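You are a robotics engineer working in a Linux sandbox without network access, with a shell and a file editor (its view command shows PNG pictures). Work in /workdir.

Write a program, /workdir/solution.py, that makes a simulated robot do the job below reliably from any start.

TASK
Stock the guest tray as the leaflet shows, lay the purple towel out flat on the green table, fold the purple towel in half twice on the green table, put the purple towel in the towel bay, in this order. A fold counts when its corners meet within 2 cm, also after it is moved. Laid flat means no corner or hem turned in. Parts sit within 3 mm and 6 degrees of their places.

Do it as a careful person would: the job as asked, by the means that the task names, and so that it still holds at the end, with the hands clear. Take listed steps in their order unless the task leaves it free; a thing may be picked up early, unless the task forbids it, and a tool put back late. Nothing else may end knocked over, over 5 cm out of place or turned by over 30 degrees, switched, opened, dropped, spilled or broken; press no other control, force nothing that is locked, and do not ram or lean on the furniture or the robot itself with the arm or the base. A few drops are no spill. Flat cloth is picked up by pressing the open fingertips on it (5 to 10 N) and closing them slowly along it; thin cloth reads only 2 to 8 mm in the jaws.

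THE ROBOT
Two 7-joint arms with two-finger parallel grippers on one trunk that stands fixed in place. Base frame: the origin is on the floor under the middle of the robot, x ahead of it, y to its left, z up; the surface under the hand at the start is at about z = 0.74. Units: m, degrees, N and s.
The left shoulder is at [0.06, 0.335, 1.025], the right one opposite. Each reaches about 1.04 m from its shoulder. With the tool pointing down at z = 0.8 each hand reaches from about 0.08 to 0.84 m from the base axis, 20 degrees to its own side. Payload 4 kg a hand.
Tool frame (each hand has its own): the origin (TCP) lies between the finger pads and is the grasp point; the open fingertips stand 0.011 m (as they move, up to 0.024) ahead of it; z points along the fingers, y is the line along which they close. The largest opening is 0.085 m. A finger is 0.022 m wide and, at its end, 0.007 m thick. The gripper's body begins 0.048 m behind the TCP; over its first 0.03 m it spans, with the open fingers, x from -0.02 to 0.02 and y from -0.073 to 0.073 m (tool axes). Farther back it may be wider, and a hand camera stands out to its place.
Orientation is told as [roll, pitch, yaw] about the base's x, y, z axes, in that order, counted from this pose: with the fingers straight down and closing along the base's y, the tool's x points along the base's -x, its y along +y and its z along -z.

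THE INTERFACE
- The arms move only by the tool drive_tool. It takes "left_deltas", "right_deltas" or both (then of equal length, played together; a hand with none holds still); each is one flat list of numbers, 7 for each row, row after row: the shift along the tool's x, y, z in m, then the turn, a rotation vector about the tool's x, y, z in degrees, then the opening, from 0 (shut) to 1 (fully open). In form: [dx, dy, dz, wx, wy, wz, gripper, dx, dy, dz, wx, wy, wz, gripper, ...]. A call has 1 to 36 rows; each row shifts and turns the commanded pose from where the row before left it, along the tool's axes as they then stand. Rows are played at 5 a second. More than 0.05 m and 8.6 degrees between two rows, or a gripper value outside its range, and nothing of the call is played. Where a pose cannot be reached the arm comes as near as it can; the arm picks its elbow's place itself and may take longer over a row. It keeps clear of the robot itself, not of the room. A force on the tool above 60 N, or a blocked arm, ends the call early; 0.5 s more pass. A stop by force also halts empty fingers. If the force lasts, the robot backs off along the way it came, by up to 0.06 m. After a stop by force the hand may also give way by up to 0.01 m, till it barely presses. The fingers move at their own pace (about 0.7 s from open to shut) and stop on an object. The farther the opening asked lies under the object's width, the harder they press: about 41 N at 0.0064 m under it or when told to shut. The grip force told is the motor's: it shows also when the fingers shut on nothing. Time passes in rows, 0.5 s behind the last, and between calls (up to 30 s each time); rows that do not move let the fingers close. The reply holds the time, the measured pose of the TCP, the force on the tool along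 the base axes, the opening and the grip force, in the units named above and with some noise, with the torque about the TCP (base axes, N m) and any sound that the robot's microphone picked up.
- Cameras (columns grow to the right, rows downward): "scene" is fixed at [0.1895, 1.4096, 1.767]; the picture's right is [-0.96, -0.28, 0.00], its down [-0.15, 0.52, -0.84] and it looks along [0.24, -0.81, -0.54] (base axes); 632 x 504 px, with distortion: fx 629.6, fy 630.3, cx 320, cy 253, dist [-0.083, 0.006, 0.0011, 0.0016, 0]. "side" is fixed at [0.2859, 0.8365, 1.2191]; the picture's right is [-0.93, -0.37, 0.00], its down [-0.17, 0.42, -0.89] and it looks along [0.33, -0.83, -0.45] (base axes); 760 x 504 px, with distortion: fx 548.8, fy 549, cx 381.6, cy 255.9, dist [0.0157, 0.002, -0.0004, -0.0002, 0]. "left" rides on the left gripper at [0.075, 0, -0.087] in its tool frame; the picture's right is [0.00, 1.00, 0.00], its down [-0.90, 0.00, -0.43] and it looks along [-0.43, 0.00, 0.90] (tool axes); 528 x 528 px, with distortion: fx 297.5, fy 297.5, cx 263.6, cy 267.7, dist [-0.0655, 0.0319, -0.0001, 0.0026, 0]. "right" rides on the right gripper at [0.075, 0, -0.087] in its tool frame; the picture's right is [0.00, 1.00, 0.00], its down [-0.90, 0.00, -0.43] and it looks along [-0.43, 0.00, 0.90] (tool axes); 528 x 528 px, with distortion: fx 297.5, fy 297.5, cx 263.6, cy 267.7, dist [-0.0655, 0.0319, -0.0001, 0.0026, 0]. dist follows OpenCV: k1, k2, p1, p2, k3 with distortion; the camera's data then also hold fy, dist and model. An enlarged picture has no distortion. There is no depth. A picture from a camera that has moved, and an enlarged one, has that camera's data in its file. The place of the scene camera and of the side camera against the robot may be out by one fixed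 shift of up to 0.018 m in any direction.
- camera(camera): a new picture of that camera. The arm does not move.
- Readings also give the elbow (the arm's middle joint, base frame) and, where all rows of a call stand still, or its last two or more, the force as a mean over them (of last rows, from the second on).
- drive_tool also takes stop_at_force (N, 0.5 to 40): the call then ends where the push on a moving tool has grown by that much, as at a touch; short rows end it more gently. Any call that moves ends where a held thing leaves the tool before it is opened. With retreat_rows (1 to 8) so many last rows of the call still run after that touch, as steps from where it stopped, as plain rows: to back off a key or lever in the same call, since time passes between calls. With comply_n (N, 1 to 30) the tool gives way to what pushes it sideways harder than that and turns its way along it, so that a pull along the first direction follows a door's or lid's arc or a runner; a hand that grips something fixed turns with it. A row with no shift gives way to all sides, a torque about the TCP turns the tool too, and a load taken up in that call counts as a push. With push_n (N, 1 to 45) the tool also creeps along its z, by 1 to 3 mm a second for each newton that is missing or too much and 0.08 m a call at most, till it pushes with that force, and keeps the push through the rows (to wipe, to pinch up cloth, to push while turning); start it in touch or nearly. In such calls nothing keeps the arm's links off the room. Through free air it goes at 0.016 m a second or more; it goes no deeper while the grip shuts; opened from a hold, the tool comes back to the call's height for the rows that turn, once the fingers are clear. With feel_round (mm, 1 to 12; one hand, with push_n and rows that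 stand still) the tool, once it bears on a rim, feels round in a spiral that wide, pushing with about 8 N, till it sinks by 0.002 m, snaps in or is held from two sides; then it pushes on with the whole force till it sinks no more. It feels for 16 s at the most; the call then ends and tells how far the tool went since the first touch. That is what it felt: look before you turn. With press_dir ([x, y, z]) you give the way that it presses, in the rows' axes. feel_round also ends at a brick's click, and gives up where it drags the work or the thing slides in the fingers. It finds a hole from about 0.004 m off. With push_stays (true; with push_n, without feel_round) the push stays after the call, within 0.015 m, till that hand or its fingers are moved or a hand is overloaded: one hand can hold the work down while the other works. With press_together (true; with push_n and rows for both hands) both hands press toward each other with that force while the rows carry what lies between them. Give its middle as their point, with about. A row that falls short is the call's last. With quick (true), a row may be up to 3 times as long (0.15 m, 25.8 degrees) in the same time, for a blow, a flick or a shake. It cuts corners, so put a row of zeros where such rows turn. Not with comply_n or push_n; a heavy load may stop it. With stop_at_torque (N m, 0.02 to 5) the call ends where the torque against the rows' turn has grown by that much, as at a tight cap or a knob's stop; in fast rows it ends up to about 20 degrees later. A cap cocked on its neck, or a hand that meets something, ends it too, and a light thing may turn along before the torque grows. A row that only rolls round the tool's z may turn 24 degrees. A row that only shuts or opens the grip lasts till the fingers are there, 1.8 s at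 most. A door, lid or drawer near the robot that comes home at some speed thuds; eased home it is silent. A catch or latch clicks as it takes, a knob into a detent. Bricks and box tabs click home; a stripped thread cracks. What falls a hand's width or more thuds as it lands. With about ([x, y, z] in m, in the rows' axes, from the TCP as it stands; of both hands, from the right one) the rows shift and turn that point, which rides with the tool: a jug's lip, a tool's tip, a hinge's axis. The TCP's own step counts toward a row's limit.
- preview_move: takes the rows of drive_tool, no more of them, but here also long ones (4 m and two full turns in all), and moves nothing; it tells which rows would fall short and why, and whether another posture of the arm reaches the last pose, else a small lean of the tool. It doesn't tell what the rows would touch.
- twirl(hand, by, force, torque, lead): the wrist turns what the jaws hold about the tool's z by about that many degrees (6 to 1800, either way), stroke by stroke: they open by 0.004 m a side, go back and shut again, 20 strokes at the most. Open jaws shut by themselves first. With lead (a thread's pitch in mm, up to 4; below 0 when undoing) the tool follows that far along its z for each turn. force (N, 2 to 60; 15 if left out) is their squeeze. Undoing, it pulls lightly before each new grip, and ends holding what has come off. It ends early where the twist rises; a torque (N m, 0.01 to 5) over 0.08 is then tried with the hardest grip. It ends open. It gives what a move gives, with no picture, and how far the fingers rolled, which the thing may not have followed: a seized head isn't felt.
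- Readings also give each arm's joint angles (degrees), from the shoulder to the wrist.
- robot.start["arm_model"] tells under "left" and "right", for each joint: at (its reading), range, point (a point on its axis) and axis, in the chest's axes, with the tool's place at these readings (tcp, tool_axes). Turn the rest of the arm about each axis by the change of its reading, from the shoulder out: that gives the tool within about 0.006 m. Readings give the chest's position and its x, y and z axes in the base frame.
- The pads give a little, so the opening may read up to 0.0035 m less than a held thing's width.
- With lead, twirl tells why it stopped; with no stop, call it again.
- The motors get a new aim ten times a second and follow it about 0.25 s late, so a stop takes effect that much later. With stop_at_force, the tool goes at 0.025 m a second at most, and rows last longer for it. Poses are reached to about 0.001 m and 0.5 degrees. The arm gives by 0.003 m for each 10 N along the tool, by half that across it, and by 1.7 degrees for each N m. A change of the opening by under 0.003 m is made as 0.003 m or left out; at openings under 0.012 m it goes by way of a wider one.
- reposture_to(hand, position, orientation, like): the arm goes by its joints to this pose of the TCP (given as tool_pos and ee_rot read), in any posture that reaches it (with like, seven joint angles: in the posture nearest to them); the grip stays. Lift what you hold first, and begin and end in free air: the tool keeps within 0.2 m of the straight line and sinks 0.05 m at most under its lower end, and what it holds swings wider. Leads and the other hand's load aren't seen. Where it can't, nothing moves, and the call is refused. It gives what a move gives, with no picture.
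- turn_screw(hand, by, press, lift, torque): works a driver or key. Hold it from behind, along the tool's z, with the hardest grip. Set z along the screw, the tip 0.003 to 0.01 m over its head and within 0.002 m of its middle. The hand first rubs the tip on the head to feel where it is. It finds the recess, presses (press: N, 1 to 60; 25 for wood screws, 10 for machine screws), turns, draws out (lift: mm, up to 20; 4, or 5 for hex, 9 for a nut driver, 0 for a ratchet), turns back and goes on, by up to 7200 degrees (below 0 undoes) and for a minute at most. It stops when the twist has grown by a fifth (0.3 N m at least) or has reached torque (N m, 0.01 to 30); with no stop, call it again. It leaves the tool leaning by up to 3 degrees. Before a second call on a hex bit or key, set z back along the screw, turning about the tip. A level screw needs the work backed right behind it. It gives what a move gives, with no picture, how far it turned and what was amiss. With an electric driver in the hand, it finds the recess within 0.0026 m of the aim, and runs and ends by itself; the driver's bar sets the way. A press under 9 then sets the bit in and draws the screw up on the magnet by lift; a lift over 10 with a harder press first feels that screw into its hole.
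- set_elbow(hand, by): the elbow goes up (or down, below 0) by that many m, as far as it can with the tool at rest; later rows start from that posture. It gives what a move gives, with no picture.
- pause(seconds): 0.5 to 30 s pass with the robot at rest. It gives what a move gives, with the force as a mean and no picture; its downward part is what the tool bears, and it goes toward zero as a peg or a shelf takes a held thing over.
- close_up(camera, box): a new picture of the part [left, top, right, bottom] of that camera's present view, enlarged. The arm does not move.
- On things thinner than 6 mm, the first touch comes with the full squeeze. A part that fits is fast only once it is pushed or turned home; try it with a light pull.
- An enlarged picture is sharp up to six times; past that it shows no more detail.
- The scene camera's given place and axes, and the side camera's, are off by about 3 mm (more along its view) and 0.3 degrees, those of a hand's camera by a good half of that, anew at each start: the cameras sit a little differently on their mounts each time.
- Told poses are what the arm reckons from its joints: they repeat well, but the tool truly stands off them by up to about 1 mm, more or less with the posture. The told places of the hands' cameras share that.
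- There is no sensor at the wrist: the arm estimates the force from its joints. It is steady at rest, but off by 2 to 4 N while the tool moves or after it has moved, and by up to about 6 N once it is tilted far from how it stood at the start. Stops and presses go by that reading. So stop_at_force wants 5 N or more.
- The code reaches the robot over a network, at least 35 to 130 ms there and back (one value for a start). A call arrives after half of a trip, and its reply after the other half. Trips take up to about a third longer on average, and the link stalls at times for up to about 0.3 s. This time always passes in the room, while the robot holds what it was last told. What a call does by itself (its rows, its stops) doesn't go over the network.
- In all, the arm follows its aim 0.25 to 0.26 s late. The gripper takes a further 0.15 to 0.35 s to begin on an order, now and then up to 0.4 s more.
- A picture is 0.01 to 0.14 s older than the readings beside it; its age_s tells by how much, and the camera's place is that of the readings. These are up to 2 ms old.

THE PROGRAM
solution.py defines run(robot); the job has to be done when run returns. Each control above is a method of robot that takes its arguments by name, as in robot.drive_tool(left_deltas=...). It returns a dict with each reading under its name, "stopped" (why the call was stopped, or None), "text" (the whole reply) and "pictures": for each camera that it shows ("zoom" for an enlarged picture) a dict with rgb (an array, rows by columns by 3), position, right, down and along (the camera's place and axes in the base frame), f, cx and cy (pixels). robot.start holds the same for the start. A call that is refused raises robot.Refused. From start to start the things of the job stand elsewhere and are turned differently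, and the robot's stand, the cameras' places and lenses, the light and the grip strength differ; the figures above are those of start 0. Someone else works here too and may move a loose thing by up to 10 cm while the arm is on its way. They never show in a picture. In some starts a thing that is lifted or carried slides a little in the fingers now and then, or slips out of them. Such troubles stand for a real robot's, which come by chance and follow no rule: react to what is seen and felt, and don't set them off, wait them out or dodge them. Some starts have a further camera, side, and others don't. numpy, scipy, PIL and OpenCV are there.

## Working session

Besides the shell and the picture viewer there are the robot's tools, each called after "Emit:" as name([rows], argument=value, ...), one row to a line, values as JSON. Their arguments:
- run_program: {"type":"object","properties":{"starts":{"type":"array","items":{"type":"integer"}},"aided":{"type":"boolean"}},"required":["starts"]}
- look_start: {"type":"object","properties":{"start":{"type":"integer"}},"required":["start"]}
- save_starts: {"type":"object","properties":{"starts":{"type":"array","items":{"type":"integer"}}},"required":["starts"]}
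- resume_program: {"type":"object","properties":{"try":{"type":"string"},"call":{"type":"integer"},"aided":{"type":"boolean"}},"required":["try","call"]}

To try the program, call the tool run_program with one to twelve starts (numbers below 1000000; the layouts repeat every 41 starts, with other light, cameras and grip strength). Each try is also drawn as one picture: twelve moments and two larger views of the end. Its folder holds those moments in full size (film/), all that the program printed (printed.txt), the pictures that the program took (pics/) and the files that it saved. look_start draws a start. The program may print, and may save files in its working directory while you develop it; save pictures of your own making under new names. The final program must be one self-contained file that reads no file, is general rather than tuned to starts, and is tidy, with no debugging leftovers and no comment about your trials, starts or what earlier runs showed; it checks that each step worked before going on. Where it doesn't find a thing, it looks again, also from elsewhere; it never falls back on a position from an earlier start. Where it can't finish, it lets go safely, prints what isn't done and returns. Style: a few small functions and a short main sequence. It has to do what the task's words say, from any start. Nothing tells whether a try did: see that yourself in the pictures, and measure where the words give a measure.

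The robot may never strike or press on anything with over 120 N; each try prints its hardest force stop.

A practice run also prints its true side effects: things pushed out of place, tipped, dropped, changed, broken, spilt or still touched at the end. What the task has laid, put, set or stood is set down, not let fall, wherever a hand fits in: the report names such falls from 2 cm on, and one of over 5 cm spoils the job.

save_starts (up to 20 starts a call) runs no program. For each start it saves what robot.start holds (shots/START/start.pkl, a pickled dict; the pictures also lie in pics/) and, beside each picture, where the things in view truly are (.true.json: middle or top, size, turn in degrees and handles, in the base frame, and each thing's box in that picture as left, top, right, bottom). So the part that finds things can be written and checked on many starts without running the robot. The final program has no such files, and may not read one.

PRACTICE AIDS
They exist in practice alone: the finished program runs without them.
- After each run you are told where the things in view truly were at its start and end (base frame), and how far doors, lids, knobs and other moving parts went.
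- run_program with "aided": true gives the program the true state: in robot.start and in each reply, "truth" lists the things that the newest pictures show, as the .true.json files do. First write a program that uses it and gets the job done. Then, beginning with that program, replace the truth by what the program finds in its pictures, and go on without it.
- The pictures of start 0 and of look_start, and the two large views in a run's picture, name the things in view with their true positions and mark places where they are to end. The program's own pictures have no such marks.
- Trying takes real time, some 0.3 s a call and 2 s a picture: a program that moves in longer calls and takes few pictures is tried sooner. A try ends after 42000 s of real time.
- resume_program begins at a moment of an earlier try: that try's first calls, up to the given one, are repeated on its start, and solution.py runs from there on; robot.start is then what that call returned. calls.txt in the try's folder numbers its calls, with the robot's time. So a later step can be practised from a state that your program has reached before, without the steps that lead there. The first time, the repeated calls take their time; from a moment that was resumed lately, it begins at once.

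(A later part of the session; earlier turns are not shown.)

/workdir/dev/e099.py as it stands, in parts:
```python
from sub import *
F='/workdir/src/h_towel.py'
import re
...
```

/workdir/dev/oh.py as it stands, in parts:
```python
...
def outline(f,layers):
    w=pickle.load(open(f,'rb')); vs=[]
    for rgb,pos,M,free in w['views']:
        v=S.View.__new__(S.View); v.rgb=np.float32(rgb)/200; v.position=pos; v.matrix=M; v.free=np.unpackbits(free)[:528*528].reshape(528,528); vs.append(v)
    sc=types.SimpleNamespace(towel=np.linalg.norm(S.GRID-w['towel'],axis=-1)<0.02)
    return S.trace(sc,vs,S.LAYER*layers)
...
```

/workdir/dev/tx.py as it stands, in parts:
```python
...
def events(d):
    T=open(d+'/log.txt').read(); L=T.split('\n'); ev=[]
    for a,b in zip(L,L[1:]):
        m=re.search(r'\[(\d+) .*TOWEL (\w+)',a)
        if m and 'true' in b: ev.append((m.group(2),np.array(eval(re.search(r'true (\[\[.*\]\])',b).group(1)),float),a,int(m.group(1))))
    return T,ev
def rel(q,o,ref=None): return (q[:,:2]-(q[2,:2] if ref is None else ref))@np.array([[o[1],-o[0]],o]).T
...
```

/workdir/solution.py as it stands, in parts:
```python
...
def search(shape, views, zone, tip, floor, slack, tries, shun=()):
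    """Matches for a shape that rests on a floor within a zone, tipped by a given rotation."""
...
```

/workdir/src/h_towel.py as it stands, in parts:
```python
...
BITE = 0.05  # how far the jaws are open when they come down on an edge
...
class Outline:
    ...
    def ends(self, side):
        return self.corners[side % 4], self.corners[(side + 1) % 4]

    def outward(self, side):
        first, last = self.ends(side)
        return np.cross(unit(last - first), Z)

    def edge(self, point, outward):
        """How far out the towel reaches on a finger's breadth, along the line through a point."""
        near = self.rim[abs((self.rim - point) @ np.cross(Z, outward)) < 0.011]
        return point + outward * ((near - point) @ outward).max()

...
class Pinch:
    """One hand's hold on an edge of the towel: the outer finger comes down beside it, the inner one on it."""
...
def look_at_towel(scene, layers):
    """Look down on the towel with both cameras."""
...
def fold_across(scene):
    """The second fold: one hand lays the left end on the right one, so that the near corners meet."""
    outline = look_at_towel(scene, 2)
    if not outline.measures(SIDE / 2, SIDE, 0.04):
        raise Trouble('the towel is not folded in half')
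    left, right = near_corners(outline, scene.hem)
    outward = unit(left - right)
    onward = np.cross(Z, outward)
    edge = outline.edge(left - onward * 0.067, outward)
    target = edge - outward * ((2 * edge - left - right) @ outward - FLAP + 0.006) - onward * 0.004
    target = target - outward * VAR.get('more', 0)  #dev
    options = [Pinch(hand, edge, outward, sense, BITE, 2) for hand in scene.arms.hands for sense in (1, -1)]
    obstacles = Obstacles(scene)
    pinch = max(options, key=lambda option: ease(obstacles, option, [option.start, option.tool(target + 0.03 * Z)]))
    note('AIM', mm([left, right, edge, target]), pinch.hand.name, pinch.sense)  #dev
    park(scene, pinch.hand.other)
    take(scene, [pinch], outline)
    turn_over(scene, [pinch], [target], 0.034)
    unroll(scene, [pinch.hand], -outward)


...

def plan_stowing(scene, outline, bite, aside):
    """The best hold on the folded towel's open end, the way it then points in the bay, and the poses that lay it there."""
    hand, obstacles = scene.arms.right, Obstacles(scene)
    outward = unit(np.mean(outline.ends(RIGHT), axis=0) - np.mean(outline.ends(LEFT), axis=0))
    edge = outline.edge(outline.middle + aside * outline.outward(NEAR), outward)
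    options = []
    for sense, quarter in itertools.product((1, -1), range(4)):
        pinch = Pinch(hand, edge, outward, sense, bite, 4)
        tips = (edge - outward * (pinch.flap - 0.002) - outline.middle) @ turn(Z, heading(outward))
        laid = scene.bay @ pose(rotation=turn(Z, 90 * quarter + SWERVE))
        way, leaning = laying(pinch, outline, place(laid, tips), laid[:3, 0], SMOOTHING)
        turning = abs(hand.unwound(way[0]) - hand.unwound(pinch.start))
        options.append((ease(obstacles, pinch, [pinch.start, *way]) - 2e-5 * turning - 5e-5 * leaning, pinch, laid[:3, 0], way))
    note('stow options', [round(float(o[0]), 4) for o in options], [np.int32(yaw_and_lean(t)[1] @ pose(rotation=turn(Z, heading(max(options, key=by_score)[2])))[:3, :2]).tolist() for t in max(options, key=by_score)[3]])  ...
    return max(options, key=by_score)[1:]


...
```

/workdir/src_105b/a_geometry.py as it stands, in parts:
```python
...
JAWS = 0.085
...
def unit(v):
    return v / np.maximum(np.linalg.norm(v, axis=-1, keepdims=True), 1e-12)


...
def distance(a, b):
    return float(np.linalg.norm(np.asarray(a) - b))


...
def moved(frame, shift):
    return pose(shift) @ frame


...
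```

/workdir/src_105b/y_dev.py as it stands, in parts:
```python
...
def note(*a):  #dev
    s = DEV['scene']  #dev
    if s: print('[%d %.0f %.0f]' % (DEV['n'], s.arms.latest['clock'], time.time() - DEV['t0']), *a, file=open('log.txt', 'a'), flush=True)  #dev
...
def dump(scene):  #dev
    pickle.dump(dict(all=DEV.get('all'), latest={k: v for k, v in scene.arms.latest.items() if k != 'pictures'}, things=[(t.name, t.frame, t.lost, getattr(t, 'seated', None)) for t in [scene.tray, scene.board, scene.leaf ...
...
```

```bash
cd /workdir && for s in src_072 src_081 src_084 src_099 src_105; do echo $s; grep -hE '^SKEWS|target = edge - outward' $s/h_towel.py | cut -c1-130; done; for r in 076 077 080 081 083 084 087 098 100; do d=$(ls -d runs/${r}_start* | head -1); echo $r $(grep -hE '^SKEWS' $d/solution.py | cut -c1-26) $(grep -hoE 'FLAP \+ [0-9.]+\) - onward \* [0-9.]+' $d/solution.py) $(grep -hE '^VAR = ' $d/solution.py | cut -c1-60); done
cd dev; python3 st4.py > /tmp/st4.txt; python3 - <<'E'
import re,collections,numpy as np
K=collections.defaultdict(list)
for l in open('/tmp/st4.txt'):
    p=l.split('|'); n=lambda t:list(map(int,re.findall(r'-?\d+',t)))
    K[l[:3]].append(n(p[1])[:7]+n(p[2])[:6]+[int(re.search(r' n(\d)',l).group(1))])
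for k,v in sorted(K.items()):
    v=np.array(v)
    if len(v)>5: print(k,len(v),'table A,B,D out',np.round(v[:,[1,3,5]].mean(0)),np.round(v[:,[1,3,5]].std(0)),'A-D',np.round((v[:,1]-v[:,5]).mean()),np.round((v[:,1]-v[:,5]).std()),'bay',np.round(np.median(v[:,[8,10,12]],0)),'retakes',(v[:,-1]>1).sum())
E
```

```text
src_072
SKEWS = (0.016, 0.001)  # how far the left and the right corner are led to the right in the first fold
    target = edge - outward * ((2 * edge - left - right) @ outward - FLAP + 0.005) - onward * 0.002
src_081
SKEWS = (0.015, -0.002)  # how far the left and the right corner are led to the right in the first fold
    target = edge - outward * ((2 * edge - left - right) @ outward - FLAP + 0.006) - onward * 0.004
src_084
SKEWS = (0.017, -0.002)  # how far the left and the right corner are led to the right in the first fold
    target = edge - outward * ((2 * edge - left - right) @ outward - FLAP + 0.006) - onward * 0.004
src_099
SKEWS = (0.017, -0.002)  # how far the left and the right corner are led to the right in the first fold
    target = edge - outward * ((2 * edge - left - right) @ outward - FLAP + 0.006) - onward * 0.004
src_105
SKEWS = (0.017, -0.002)  # how far the left and the right corner are led to the right in the first fold
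    target = edge - outward * ((2 * edge - left - right) @ outward - FLAP + 0.006) - onward * 0.004
076 SKEWS = (0.0175, 0.001) # FLAP + 0.005) - onward NOTES.md build.sh dev final_044.py final_056.py final_072.py final_099.py final_102.py final_103.py final_105.py pics runs shots solution.py src src_034 src_035 src_036 src_037 src_040 src_041 src_042 src_044 src_050 src_052 src_056 src_062 src_067 src_071 src_072 src_081 src_084 src_086_tuck src_099 src_102 src_103 src_105 src_105b start0 view 0.002 VAR = {} #dev
077 SKEWS = (0.017, 0.001) # FLAP + 0.005) - onward NOTES.md build.sh dev final_044.py final_056.py final_072.py final_099.py final_102.py final_103.py final_105.py pics runs shots solution.py src src_034 src_035 src_036 src_037 src_040 src_041 src_042 src_044 src_050 src_052 src_056 src_062 src_067 src_071 src_072 src_081 src_084 src_086_tuck src_099 src_102 src_103 src_105 src_105b start0 view 0.002 VAR = {} #dev
080 SKEWS = (0.016, -0.002) # FLAP + 0.003) - onward NOTES.md build.sh dev final_044.py final_056.py final_072.py final_099.py final_102.py final_103.py final_105.py pics runs shots solution.py src src_034 src_035 src_036 src_037 src_040 src_041 src_042 src_044 src_050 src_052 src_056 src_062 src_067 src_071 src_072 src_081 src_084 src_086_tuck src_099 src_102 src_103 src_105 src_105b start0 view 0.002 VAR = {} #dev
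081 SKEWS = (0.015, -0.002) # FLAP + 0.006) - onward NOTES.md build.sh dev final_044.py final_056.py final_072.py final_099.py final_102.py final_103.py final_105.py pics runs shots solution.py src src_034 src_035 src_036 src_037 src_040 src_041 src_042 src_044 src_050 src_052 src_056 src_062 src_067 src_071 src_072 src_081 src_084 src_086_tuck src_099 src_102 src_103 src_105 src_105b start0 view 0.004 VAR = {} #dev
083 SKEWS = (0.015, -0.002) # FLAP + 0.006) - onward NOTES.md build.sh dev final_044.py final_056.py final_072.py final_099.py final_102.py final_103.py final_105.py pics runs shots solution.py src src_034 src_035 src_036 src_037 src_040 src_041 src_042 src_044 src_050 src_052 src_056 src_062 src_067 src_071 src_072 src_081 src_084 src_086_tuck src_099 src_102 src_103 src_105 src_105b start0 view 0.004 VAR = {} #dev
084 SKEWS = (0.015, -0.002) # FLAP + 0.006) - onward NOTES.md build.sh dev final_044.py final_056.py final_072.py final_099.py final_102.py final_103.py final_105.py pics runs shots solution.py src src_034 src_035 src_036 src_037 src_040 src_041 src_042 src_044 src_050 src_052 src_056 src_062 src_067 src_071 src_072 src_081 src_084 src_086_tuck src_099 src_102 src_103 src_105 src_105b start0 view 0.004 VAR = {} #dev
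087 SKEWS = (0.017, -0.002) # FLAP + 0.006) - onward NOTES.md build.sh dev final_044.py final_056.py final_072.py final_099.py final_102.py final_103.py final_105.py pics runs shots solution.py src src_034 src_035 src_036 src_037 src_040 src_041 src_042 src_044 src_050 src_052 src_056 src_062 src_067 src_071 src_072 src_081 src_084 src_086_tuck src_099 src_102 src_103 src_105 src_105b start0 view 0.004 VAR = {} #dev
098 SKEWS = (0.017, -0.002) # FLAP + 0.006) - onward NOTES.md build.sh dev final_044.py final_056.py final_072.py final_099.py final_102.py final_103.py final_105.py pics runs shots solution.py src src_034 src_035 src_036 src_037 src_040 src_041 src_042 src_044 src_050 src_052 src_056 src_062 src_067 src_071 src_072 src_081 src_084 src_086_tuck src_099 src_102 src_103 src_105 src_105b start0 view 0.004 VAR = {'skews': (0.009, -0.002), 'limit': 0.016, 'rest': 0.0
100 SKEWS = (0.017, -0.002) # FLAP + 0.006) - onward NOTES.md build.sh dev final_044.py final_056.py final_072.py final_099.py final_102.py final_103.py final_105.py pics runs shots solution.py src src_034 src_035 src_036 src_037 src_040 src_041 src_042 src_044 src_050 src_052 src_056 src_062 src_067 src_071 src_072 src_081 src_084 src_086_tuck src_099 src_102 src_103 src_105 src_105b start0 view 0.004 VAR = {} #dev
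056 7 table A,B,D out [10.  6. -1.] [5. 4. 3.] A-D 11.0 5.0 bay [ 2. -2.  4.] retakes 0
063 7 table A,B,D out [12.  6. -1.] [5. 9. 4.] A-D 14.0 3.0 bay [6. 1. 2.] retakes 0
064 7 table A,B,D out [10.  5. -3.] [5. 7. 3.] A-D 13.0 4.0 bay [7. 1. 4.] retakes 0
067 7 table A,B,D out [12.  4. -1.] [2. 4. 3.] A-D 13.0 3.0 bay [10. -1.  8.] retakes 2
070 12 table A,B,D out [ 5.  3. -1.] [7. 4. 3.] A-D 6.0 6.0 bay [ 6. -2.  7.] retakes 0
076 12 table A,B,D out [ 4.  3. -1.] [6. 6. 3.] A-D 4.0 6.0 bay [3. 0. 8.] retakes 2
077 12 table A,B,D out [ 6.  4. -0.] [7. 5. 4.] A-D 7.0 8.0 bay [6. 2. 8.] retakes 1
080 12 table A,B,D out [-1. -3. -5.] [4. 3. 2.] A-D 4.0 6.0 bay [-2. -6.  3.] retakes 0
081 11 table A,B,D out [ 3.  2. -4.] [4. 6. 4.] A-D 7.0 6.0 bay [4. 0. 6.] retakes 0
083 7 table A,B,D out [ 9.  2. -5.] [4. 5. 3.] A-D 13.0 3.0 bay [ 9. -3.  2.] retakes 1
084 11 table A,B,D out [ 7.  1. -4.] [4. 4. 2.] A-D 11.0 4.0 bay [7. 2. 5.] retakes 0
085 11 table A,B,D out [17.  1. -0.] [4. 5. 2.] A-D 17.0 4.0 bay [17. -1.  6.] retakes 3
086 9 table A,B,D out [19.  2.  1.] [8. 3. 4.] A-D 18.0 10.0 bay [12. -8.  5.] retakes 2
087 12 table A,B,D out [ 7.  4. -5.] [5. 3. 3.] A-D 12.0 5.0 bay [ 4. -2. -1.] retakes 1
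092 12 table A,B,D out [13.  0. -2.] [3. 4. 2.] A-D 15.0 3.0 bay [10. -7.  2.] retakes 2
096 12 table A,B,D out [16.  1. -3.] [6. 3. 3.] A-D 19.0 5.0 bay [ 10. -10.  -0.] retakes 1
098 12 table A,B,D out [12. -1. -3.] [9. 2. 3.] A-D 15.0 8.0 bay [12. -6.  2.] retakes 1
```

```bash
cd /workdir && for d in 066_start15 068_start15 078_start609 079_start553; do echo "== $d"; grep -hE '^PACKET_HOLDS|^PACKET_BITE|^BITES|^VAR = |^ALL_LAYERS' runs/$d/solution.py | cut -c1-120; grep -h 'TOWEL pinched' runs/$d/log.txt | tail -3 | cut -c1-150; done; diff <(sed -n '/^def lift_packet/,/^def stow/p' runs/078_start609/solution.py) <(sed -n '/^def lift_packet/,/^def stow/p' runs/077_start609/solution.py) | cut -c1-150; cat dev/oh.py
```

```text
== 066_start15
ALL_LAYERS = 0.0116  # the least that the jaws read when they have a sure hold on four layers
PACKET_BITES = (0.064, 0.074, 0.082)
VAR = {'bite': 0.07}  #dev
[1 156 41] TOWEL pinched0 
[14 182 131] TOWEL pinched [('right', 0.0125, 'G39.8', [0.4, -2.8, 5.2], array([ 0.4513, -0.1879,  0.7739]), np.float64(0.0716), [-14.2, 42.9, -27.6, 
== 068_start15
ALL_LAYERS = 0.0116  # the least that the jaws read when they have a sure hold on four layers
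PACKET_BITES = (0.064, 0.074, 0.082)
VAR = {}  #dev
[11 181 85] TOWEL pinched [('right', 0.0113, 'G41.5', [0.6, -3.0, 5.9], array([ 0.4506, -0.1887,  0.7745]), np.float64(0.061), [-11.6, 41.3, -24.0, 11
[20 200 140] TOWEL pinched [('right', 0.0139, 'G39.1', [0.7, -3.5, 6.0], array([ 0.4504, -0.1877,  0.7728]), np.float64(0.0724), [-12.3, 41.5, -24.5, 
== 078_start609
ALL_LAYERS = 0.0113  # the least that the jaws read when they have a sure hold on four layers
PACKET_HOLDS = ((0.064, 0.024), (0.064, 0), (0.072, 0))  # the bite, and how far from the middle toward the hems
VAR = {'hold': (0.064, 0.0)}  #dev
[24 184 435] TOWEL pinched [('right', 0.0119, 'G42.7', [-1.0, -3.1, 5.8], array([ 0.4724, -0.2019,  0.776 ]), np.float64(0.0608), [-11.4, 42.2, -20.8,
== 079_start553
ALL_LAYERS = 0.0113  # the least that the jaws read when they have a sure hold on four layers
PACKET_HOLDS = ((0.064, 0.024), (0.064, 0), (0.072, 0))  # the bite, and how far from the middle toward the hems
VAR = {'hold': (0.064, 0.0)}  #dev
[24 197 389] TOWEL pinched [('right', 0.0132, 'G42.0', [-0.4, -0.3, 9.1], array([ 0.4217, -0.1706,  0.7734]), np.float64(0.0634), [-4.4, 38.3, -18.2, 
2,4c2,4
<     """Pick the folded towel up, by another hold if the lowest layer is barely held. Tells how to lay it down."""
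<     for hold in PACKET_HOLDS:
<         hold = VAR.get('hold', hold)  #dev
---
>     """Pick the folded towel up, with a deeper bite if the lowest layer is barely held. Tells how to lay it down."""
>     for bite in PACKET_BITES:
>         if bite < VAR.get('bite', 0): continue  #dev
8c8
<         pinch, onward, way = plan_stowing(scene, outline, *hold)
---
>         pinch, onward, way = plan_stowing(scene, outline, bite)
13c13
<         if hand.reading('width') > ALL_LAYERS or hold == PACKET_HOLDS[-1]:
---
>         if hand.reading('width') > ALL_LAYERS or bite == PACKET_BITES[-1]:
# overhang of the upper layers, as the pictures tell it, against the stow pinch
import sys,pickle,re,glob,types; sys.path.insert(0,'/workdir/dev'); sys.path.insert(0,'/workdir')
import solution as S, numpy as np
from tx import one,events
def outline(f,layers):
    w=pickle.load(open(f,'rb')); vs=[]
    for rgb,pos,M,free in w['views']:
        v=S.View.__new__(S.View); v.rgb=np.float32(rgb)/200; v.position=pos; v.matrix=M; v.free=np.unpackbits(free)[:528*528].reshape(528,528); vs.append(v)
    sc=types.SimpleNamespace(towel=np.linalg.norm(S.GRID-w['towel'],axis=-1)<0.02)
    return S.trace(sc,vs,S.LAYER*layers)
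rows=[]
for run in sys.argv[1:]:
  for d in sorted(glob.glob(f'/workdir/runs/{run}_start*')):
    r=one(d)
    if 'bay' not in r: continue
    T,ev=events(d); i=[k for k,e in enumerate(ev) if e[0]=='turned'][-1]
    a=[e for e in ev[:i] if e[0]=='look'][-1]; b=[e for e in ev[i:] if e[0]=='look'][0]; p=[e for e in ev[i:] if e[0]=='pinched'][0]
    s,k=outline(d+'/w%03d.pkl'%a[3],2),outline(d+'/w%03d.pkl'%b[3],4)
    o=S.unit(np.mean(k.ends(S.RIGHT),0)-np.mean(k.ends(S.LEFT),0)); n=k.outward(S.NEAR)
    h=[(k.edge(k.middle+t*n,o)-s.edge(k.middle+t*n,o))@o*1000 for t in (0.06,0.024,-0.02,-0.06)]
    rows.append((h[1],r['name'],np.int32(np.round(h)),re.findall(r"', ([0-9.]+)",p[2])[0],np.int32(r['fold'][[0,1,3],1]),np.int32((r['bay']-r['fold'])[[0,1,3],1])))
for _,*r in sorted(rows): print(r[0].ljust(8),'overhang near..far',r[1],'w',r[2].ljust(6),'before',r[3],'change',r[4])
```

```bash
cd /workdir/dev && cat > oh2.py <<'E'
import sys; runs=sys.argv[1:]; sys.argv=sys.argv[:1]
from oh import *
from tx import rel
from multiprocessing import Pool
def do(d):
    try:
        T,ev=events(d); i=[k for k,e in enumerate(ev) if e[0]=='turned'][-1]
        a=[e for e in ev[:i] if e[0]=='look'][-1]; bi=[k for k,e in enumerate(ev) if k>i and e[0]=='look'][0]; b=ev[bi]; p=[e for e in ev[i:] if e[0]=='pinched'][0]
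        s,k=outline(d+'/w%03d.pkl'%a[3],2),outline(d+'/w%03d.pkl'%b[3],4)
    except Exception as e: return None
    o=S.unit(np.mean(k.ends(S.RIGHT),0)-np.mean(k.ends(S.LEFT),0)); n=k.outward(S.NEAR)
    h=[(k.edge(k.middle+t*n,o)-s.edge(k.middle+t*n,o))@o*1000 for t in (0.06,0.024,-0.02,-0.06)]
    slid=(b[1][2,:2]-a[1][2,:2])@o[:2]
    return (h[1],d.split('/')[-1].replace('_start','_'),np.int32(np.round(h)),float(re.findall(r"', ([0-9.]+)",p[2])[0])*1000,np.int32(np.round(rel(b[1],o[:2])[[0,1,3],1])),slid)
ds=[d for r in runs for d in sorted(glob.glob(f'/workdir/runs/{r}_start*'))]
rows=sorted([r for r in Pool(6).map(do,ds) if r],key=lambda r:r[0])
pickle.dump(rows,open('/tmp/oh2.pkl','wb'))
h=np.array([r[0] for r in rows]); w=np.array([r[3] for r in rows])
for lo,hi in((-20,0),(0,2),(2,4),(4,6),(6,8),(8,10),(10,14),(14,40)):
    m=(h>=lo)&(h<hi); print(lo,hi,m.sum(),'w %.1f'%w[m].mean(),'thin',(w[m]<11.35).sum())
for r in rows:
    if r[0]>=6 or r[3]<11.6: print(r[1].ljust(8),r[2],'w %.1f'%r[3],r[4],'slid %.0f'%r[5])
E
time python3 oh2.py 070 076 077 081 083 084 085 087 092 098 106
```

```text
-20 0 10 w 12.6 thin 0
0 2 23 w 12.9 thin 0
2 4 16 w 12.9 thin 0
4 6 17 w 13.2 thin 0
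6 8 18 w 12.5 thin 2
8 10 9 w 13.1 thin 1
10 14 16 w 12.1 thin 5
14 40 10 w 11.3 thin 6
076_563  [ 1 -1 -3 -5] w 11.5 [ 1 10  0] slid -3
084_723  [ 9  6 -2 -3] w 12.8 [10  4 -6] slid -1
098_885  [ 9  6 -1 -3] w 12.8 [ 8 -1 -4] slid 1
070_499  [10  6  2 -3] w 12.8 [12 11  0] slid 0
084_735  [ 9  7 -2 -3] w 13.0 [11 -1 -3] slid -1
092_854  [11  7  0 -1] w 12.5 [10  3 -3] slid 0
098_889  [ 8  7  0 -1] w 12.7 [10  1 -1] slid 0
083_573  [ 8  7  0 -2] w 12.4 [10 10 -4] slid -1
076_553  [11  7  4 -2] w 9.7 [ 7 -3 -1] slid 3
070_502  [ 8  7  0 -3] w 12.5 [12  7  2] slid 0
076_556  [ 9  7  3 -3] w 13.2 [ 5 -3 -3] slid 2
084_731  [10  7  0 -3] w 13.0 [ 7  2 -7] slid 0
106_18   [11  7 -1 -3] w 13.6 [14  8 -1] slid 0
106_26   [13  7 -2 -4] w 13.6 [ 7 12 -7] slid 1
106_27   [12  7  0 -2] w 10.7 [16 15  0] slid -1
083_616  [ 8  7  0 -2] w 12.9 [ 7  0 -6] slid 1
092_863  [11  8  0 -3] w 13.1 [12  3 -3] slid 0
092_858  [14  8 -1 -4] w 11.5 [17 -5 -2] slid 0
092_859  [11  8  1 -3] w 12.7 [11  2 -4] slid -0
087_818  [11  8 -1 -5] w 13.3 [14 10 -3] slid -1
098_888  [13  8 -1 -3] w 13.7 [13 -4 -5] slid 1
085_740  [13  8 -1 -1] w 13.5 [13 -2 -1] slid 1
092_862  [12  9  0  0] w 13.7 [10 -8 -4] slid 0
084_720  [12  9  5 -3] w 12.8 [10  4 -2] slid 0
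084_658  [14  9  1 -3] w 14.4 [12 -1 -4] slid 0
077_609  [13 10  1 -2] w 10.1 [14  9  0] slid 0
070_495  [13 10  4 -2] w 12.7 [10  2 -4] slid 2
087_840  [15 10  0 -4] w 13.3 [15  0 -2] slid -1
092_864  [15 10  0 -3] w 12.4 [16 -2 -3] slid 0
092_865  [14 10  2 -3] w 12.8 [14  1 -1] slid 0
085_762  [15 10  3 -2] w 10.1 [18  5 -2] slid -2
087_812  [15 10  2 -2] w 10.8 [14  7 -4] slid -0
092_855  [15 10  4 -1] w 10.4 [16  6 -2] slid -2
081_681  [13 10  4 -2] w 13.2 [12  8 -6] slid 0
098_887  [15 11  1 -4] w 12.9 [12 -3 -4] slid 0
077_598  [13 11  1 -2] w 13.5 [12  8 -2] slid 2
092_860  [14 11  4 -3] w 12.9 [14  2 -3] slid 0
083_557  [15 11  2 -3] w 12.1 [11  2 -5] slid 2
098_883  [13 11  4 -2] w 12.3 [10  1 -5] slid 2
085_759  [14 12  3 -4] w 13.6 [12 -3 -4] slid 0
085_753  [15 13  6 -2] w 10.1 [17  5 -1] slid 1
098_886  [18 13  2 -1] w 12.3 [17  1  2] slid 2
092_857  [16 14  4 -2] w 10.8 [14 -1 -5] slid 0
085_778  [18 14  5 -3] w 12.9 [20 -2 -1] slid -0
085_765  [21 14  4 -1] w 12.4 [22  8 -3] slid 0
106_15   [18 15  5 -2] w 11.3 [18 15 -6] slid -2
085_773  [18 15  6  0] w 12.7 [21  7  0] slid -1
106_23   [20 15  4 -3] w 11.3 [19 12 -4] slid -0
083_592  [18 15 -1 -2] w 10.8 [15 -2 -7] slid 1
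098_881  [19 16  5 -1] w 12.5 [17  1 -5] slid 0
085_768  [20 18  9  1] w 10.5 [23  9 -1] slid 0
085_743  [22 19  9 -3] w 11.7 [18 -4 -3] slid -0
106_35   [27 22 14 10] w 9.2 [27 21  0] slid -0
098_880  [32 26 15 -5] w 10.5 [38  1 -2] slid -4
real	0m10.806s
user	0m17.379s
sys	0m3.267s
```

```bash
cd /workdir && cp src_105/h_towel.py src/h_towel.py && diff -rq src src_105; grep -n 'self.hem\|\.hem\b' src/*.py | cut -c1-170; python3 - <<'E'
p='src/h_towel.py'; t=open(p).read()
t=t.replace("""    options = [Pinch(hand, edge, outward, sense, BITE, 2) for""","""    target = target - outward * VAR.get('more', 0)  #dev
    options = [Pinch(hand, edge, outward, sense, BITE, 2) for""")
t=t.replace("""    outline = look_at_towel(scene, 2)
    if not""","""    outline = scene.strip = look_at_towel(scene, 2)
    if not""")
t=t.replace('''def plan_stowing(scene, outline, bite, aside):
''','''def overhang(strip, packet, edge, outward):
    """How far the upper layers stand out over the lower ones, which end where the strip did unless the towel was moved."""
    if distance(strip.corners[3], packet.corners[3]) > 0.03:
        return 0
    return max((edge - strip.edge(edge, outward)) @ outward - 0.002, 0)


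def plan_stowing(scene, outline, bite, aside):
''')
t=t.replace("""    options = []
    for sense, quarter in""","""    bite = min(bite + overhang(scene.strip, outline, edge, outward), JAWS - 0.003)
    note('BITE', round(bite, 4), round(distance(scene.strip.corners[3], outline.corners[3]), 4))  #dev
    options = []
    for sense, quarter in""")
open(p,'w').write(t)
E
cd dev && python3 -c "from mkvar import *; mk(dict(TOWEL, attempts=2), dict(more=0.006), {})"
```

```text
Files src/y_trial.py and src_105/y_trial.py differ
Files src/y_var.py and src_105/y_var.py differ
src/e_scene.py:84:        self.tours, self.hem = 0, None
src/h_towel.py:302:    scene.hem = outline.ends(NEAR)
src/h_towel.py:339:    left, right = near_corners(outline, scene.hem)
2278 solution.py
```

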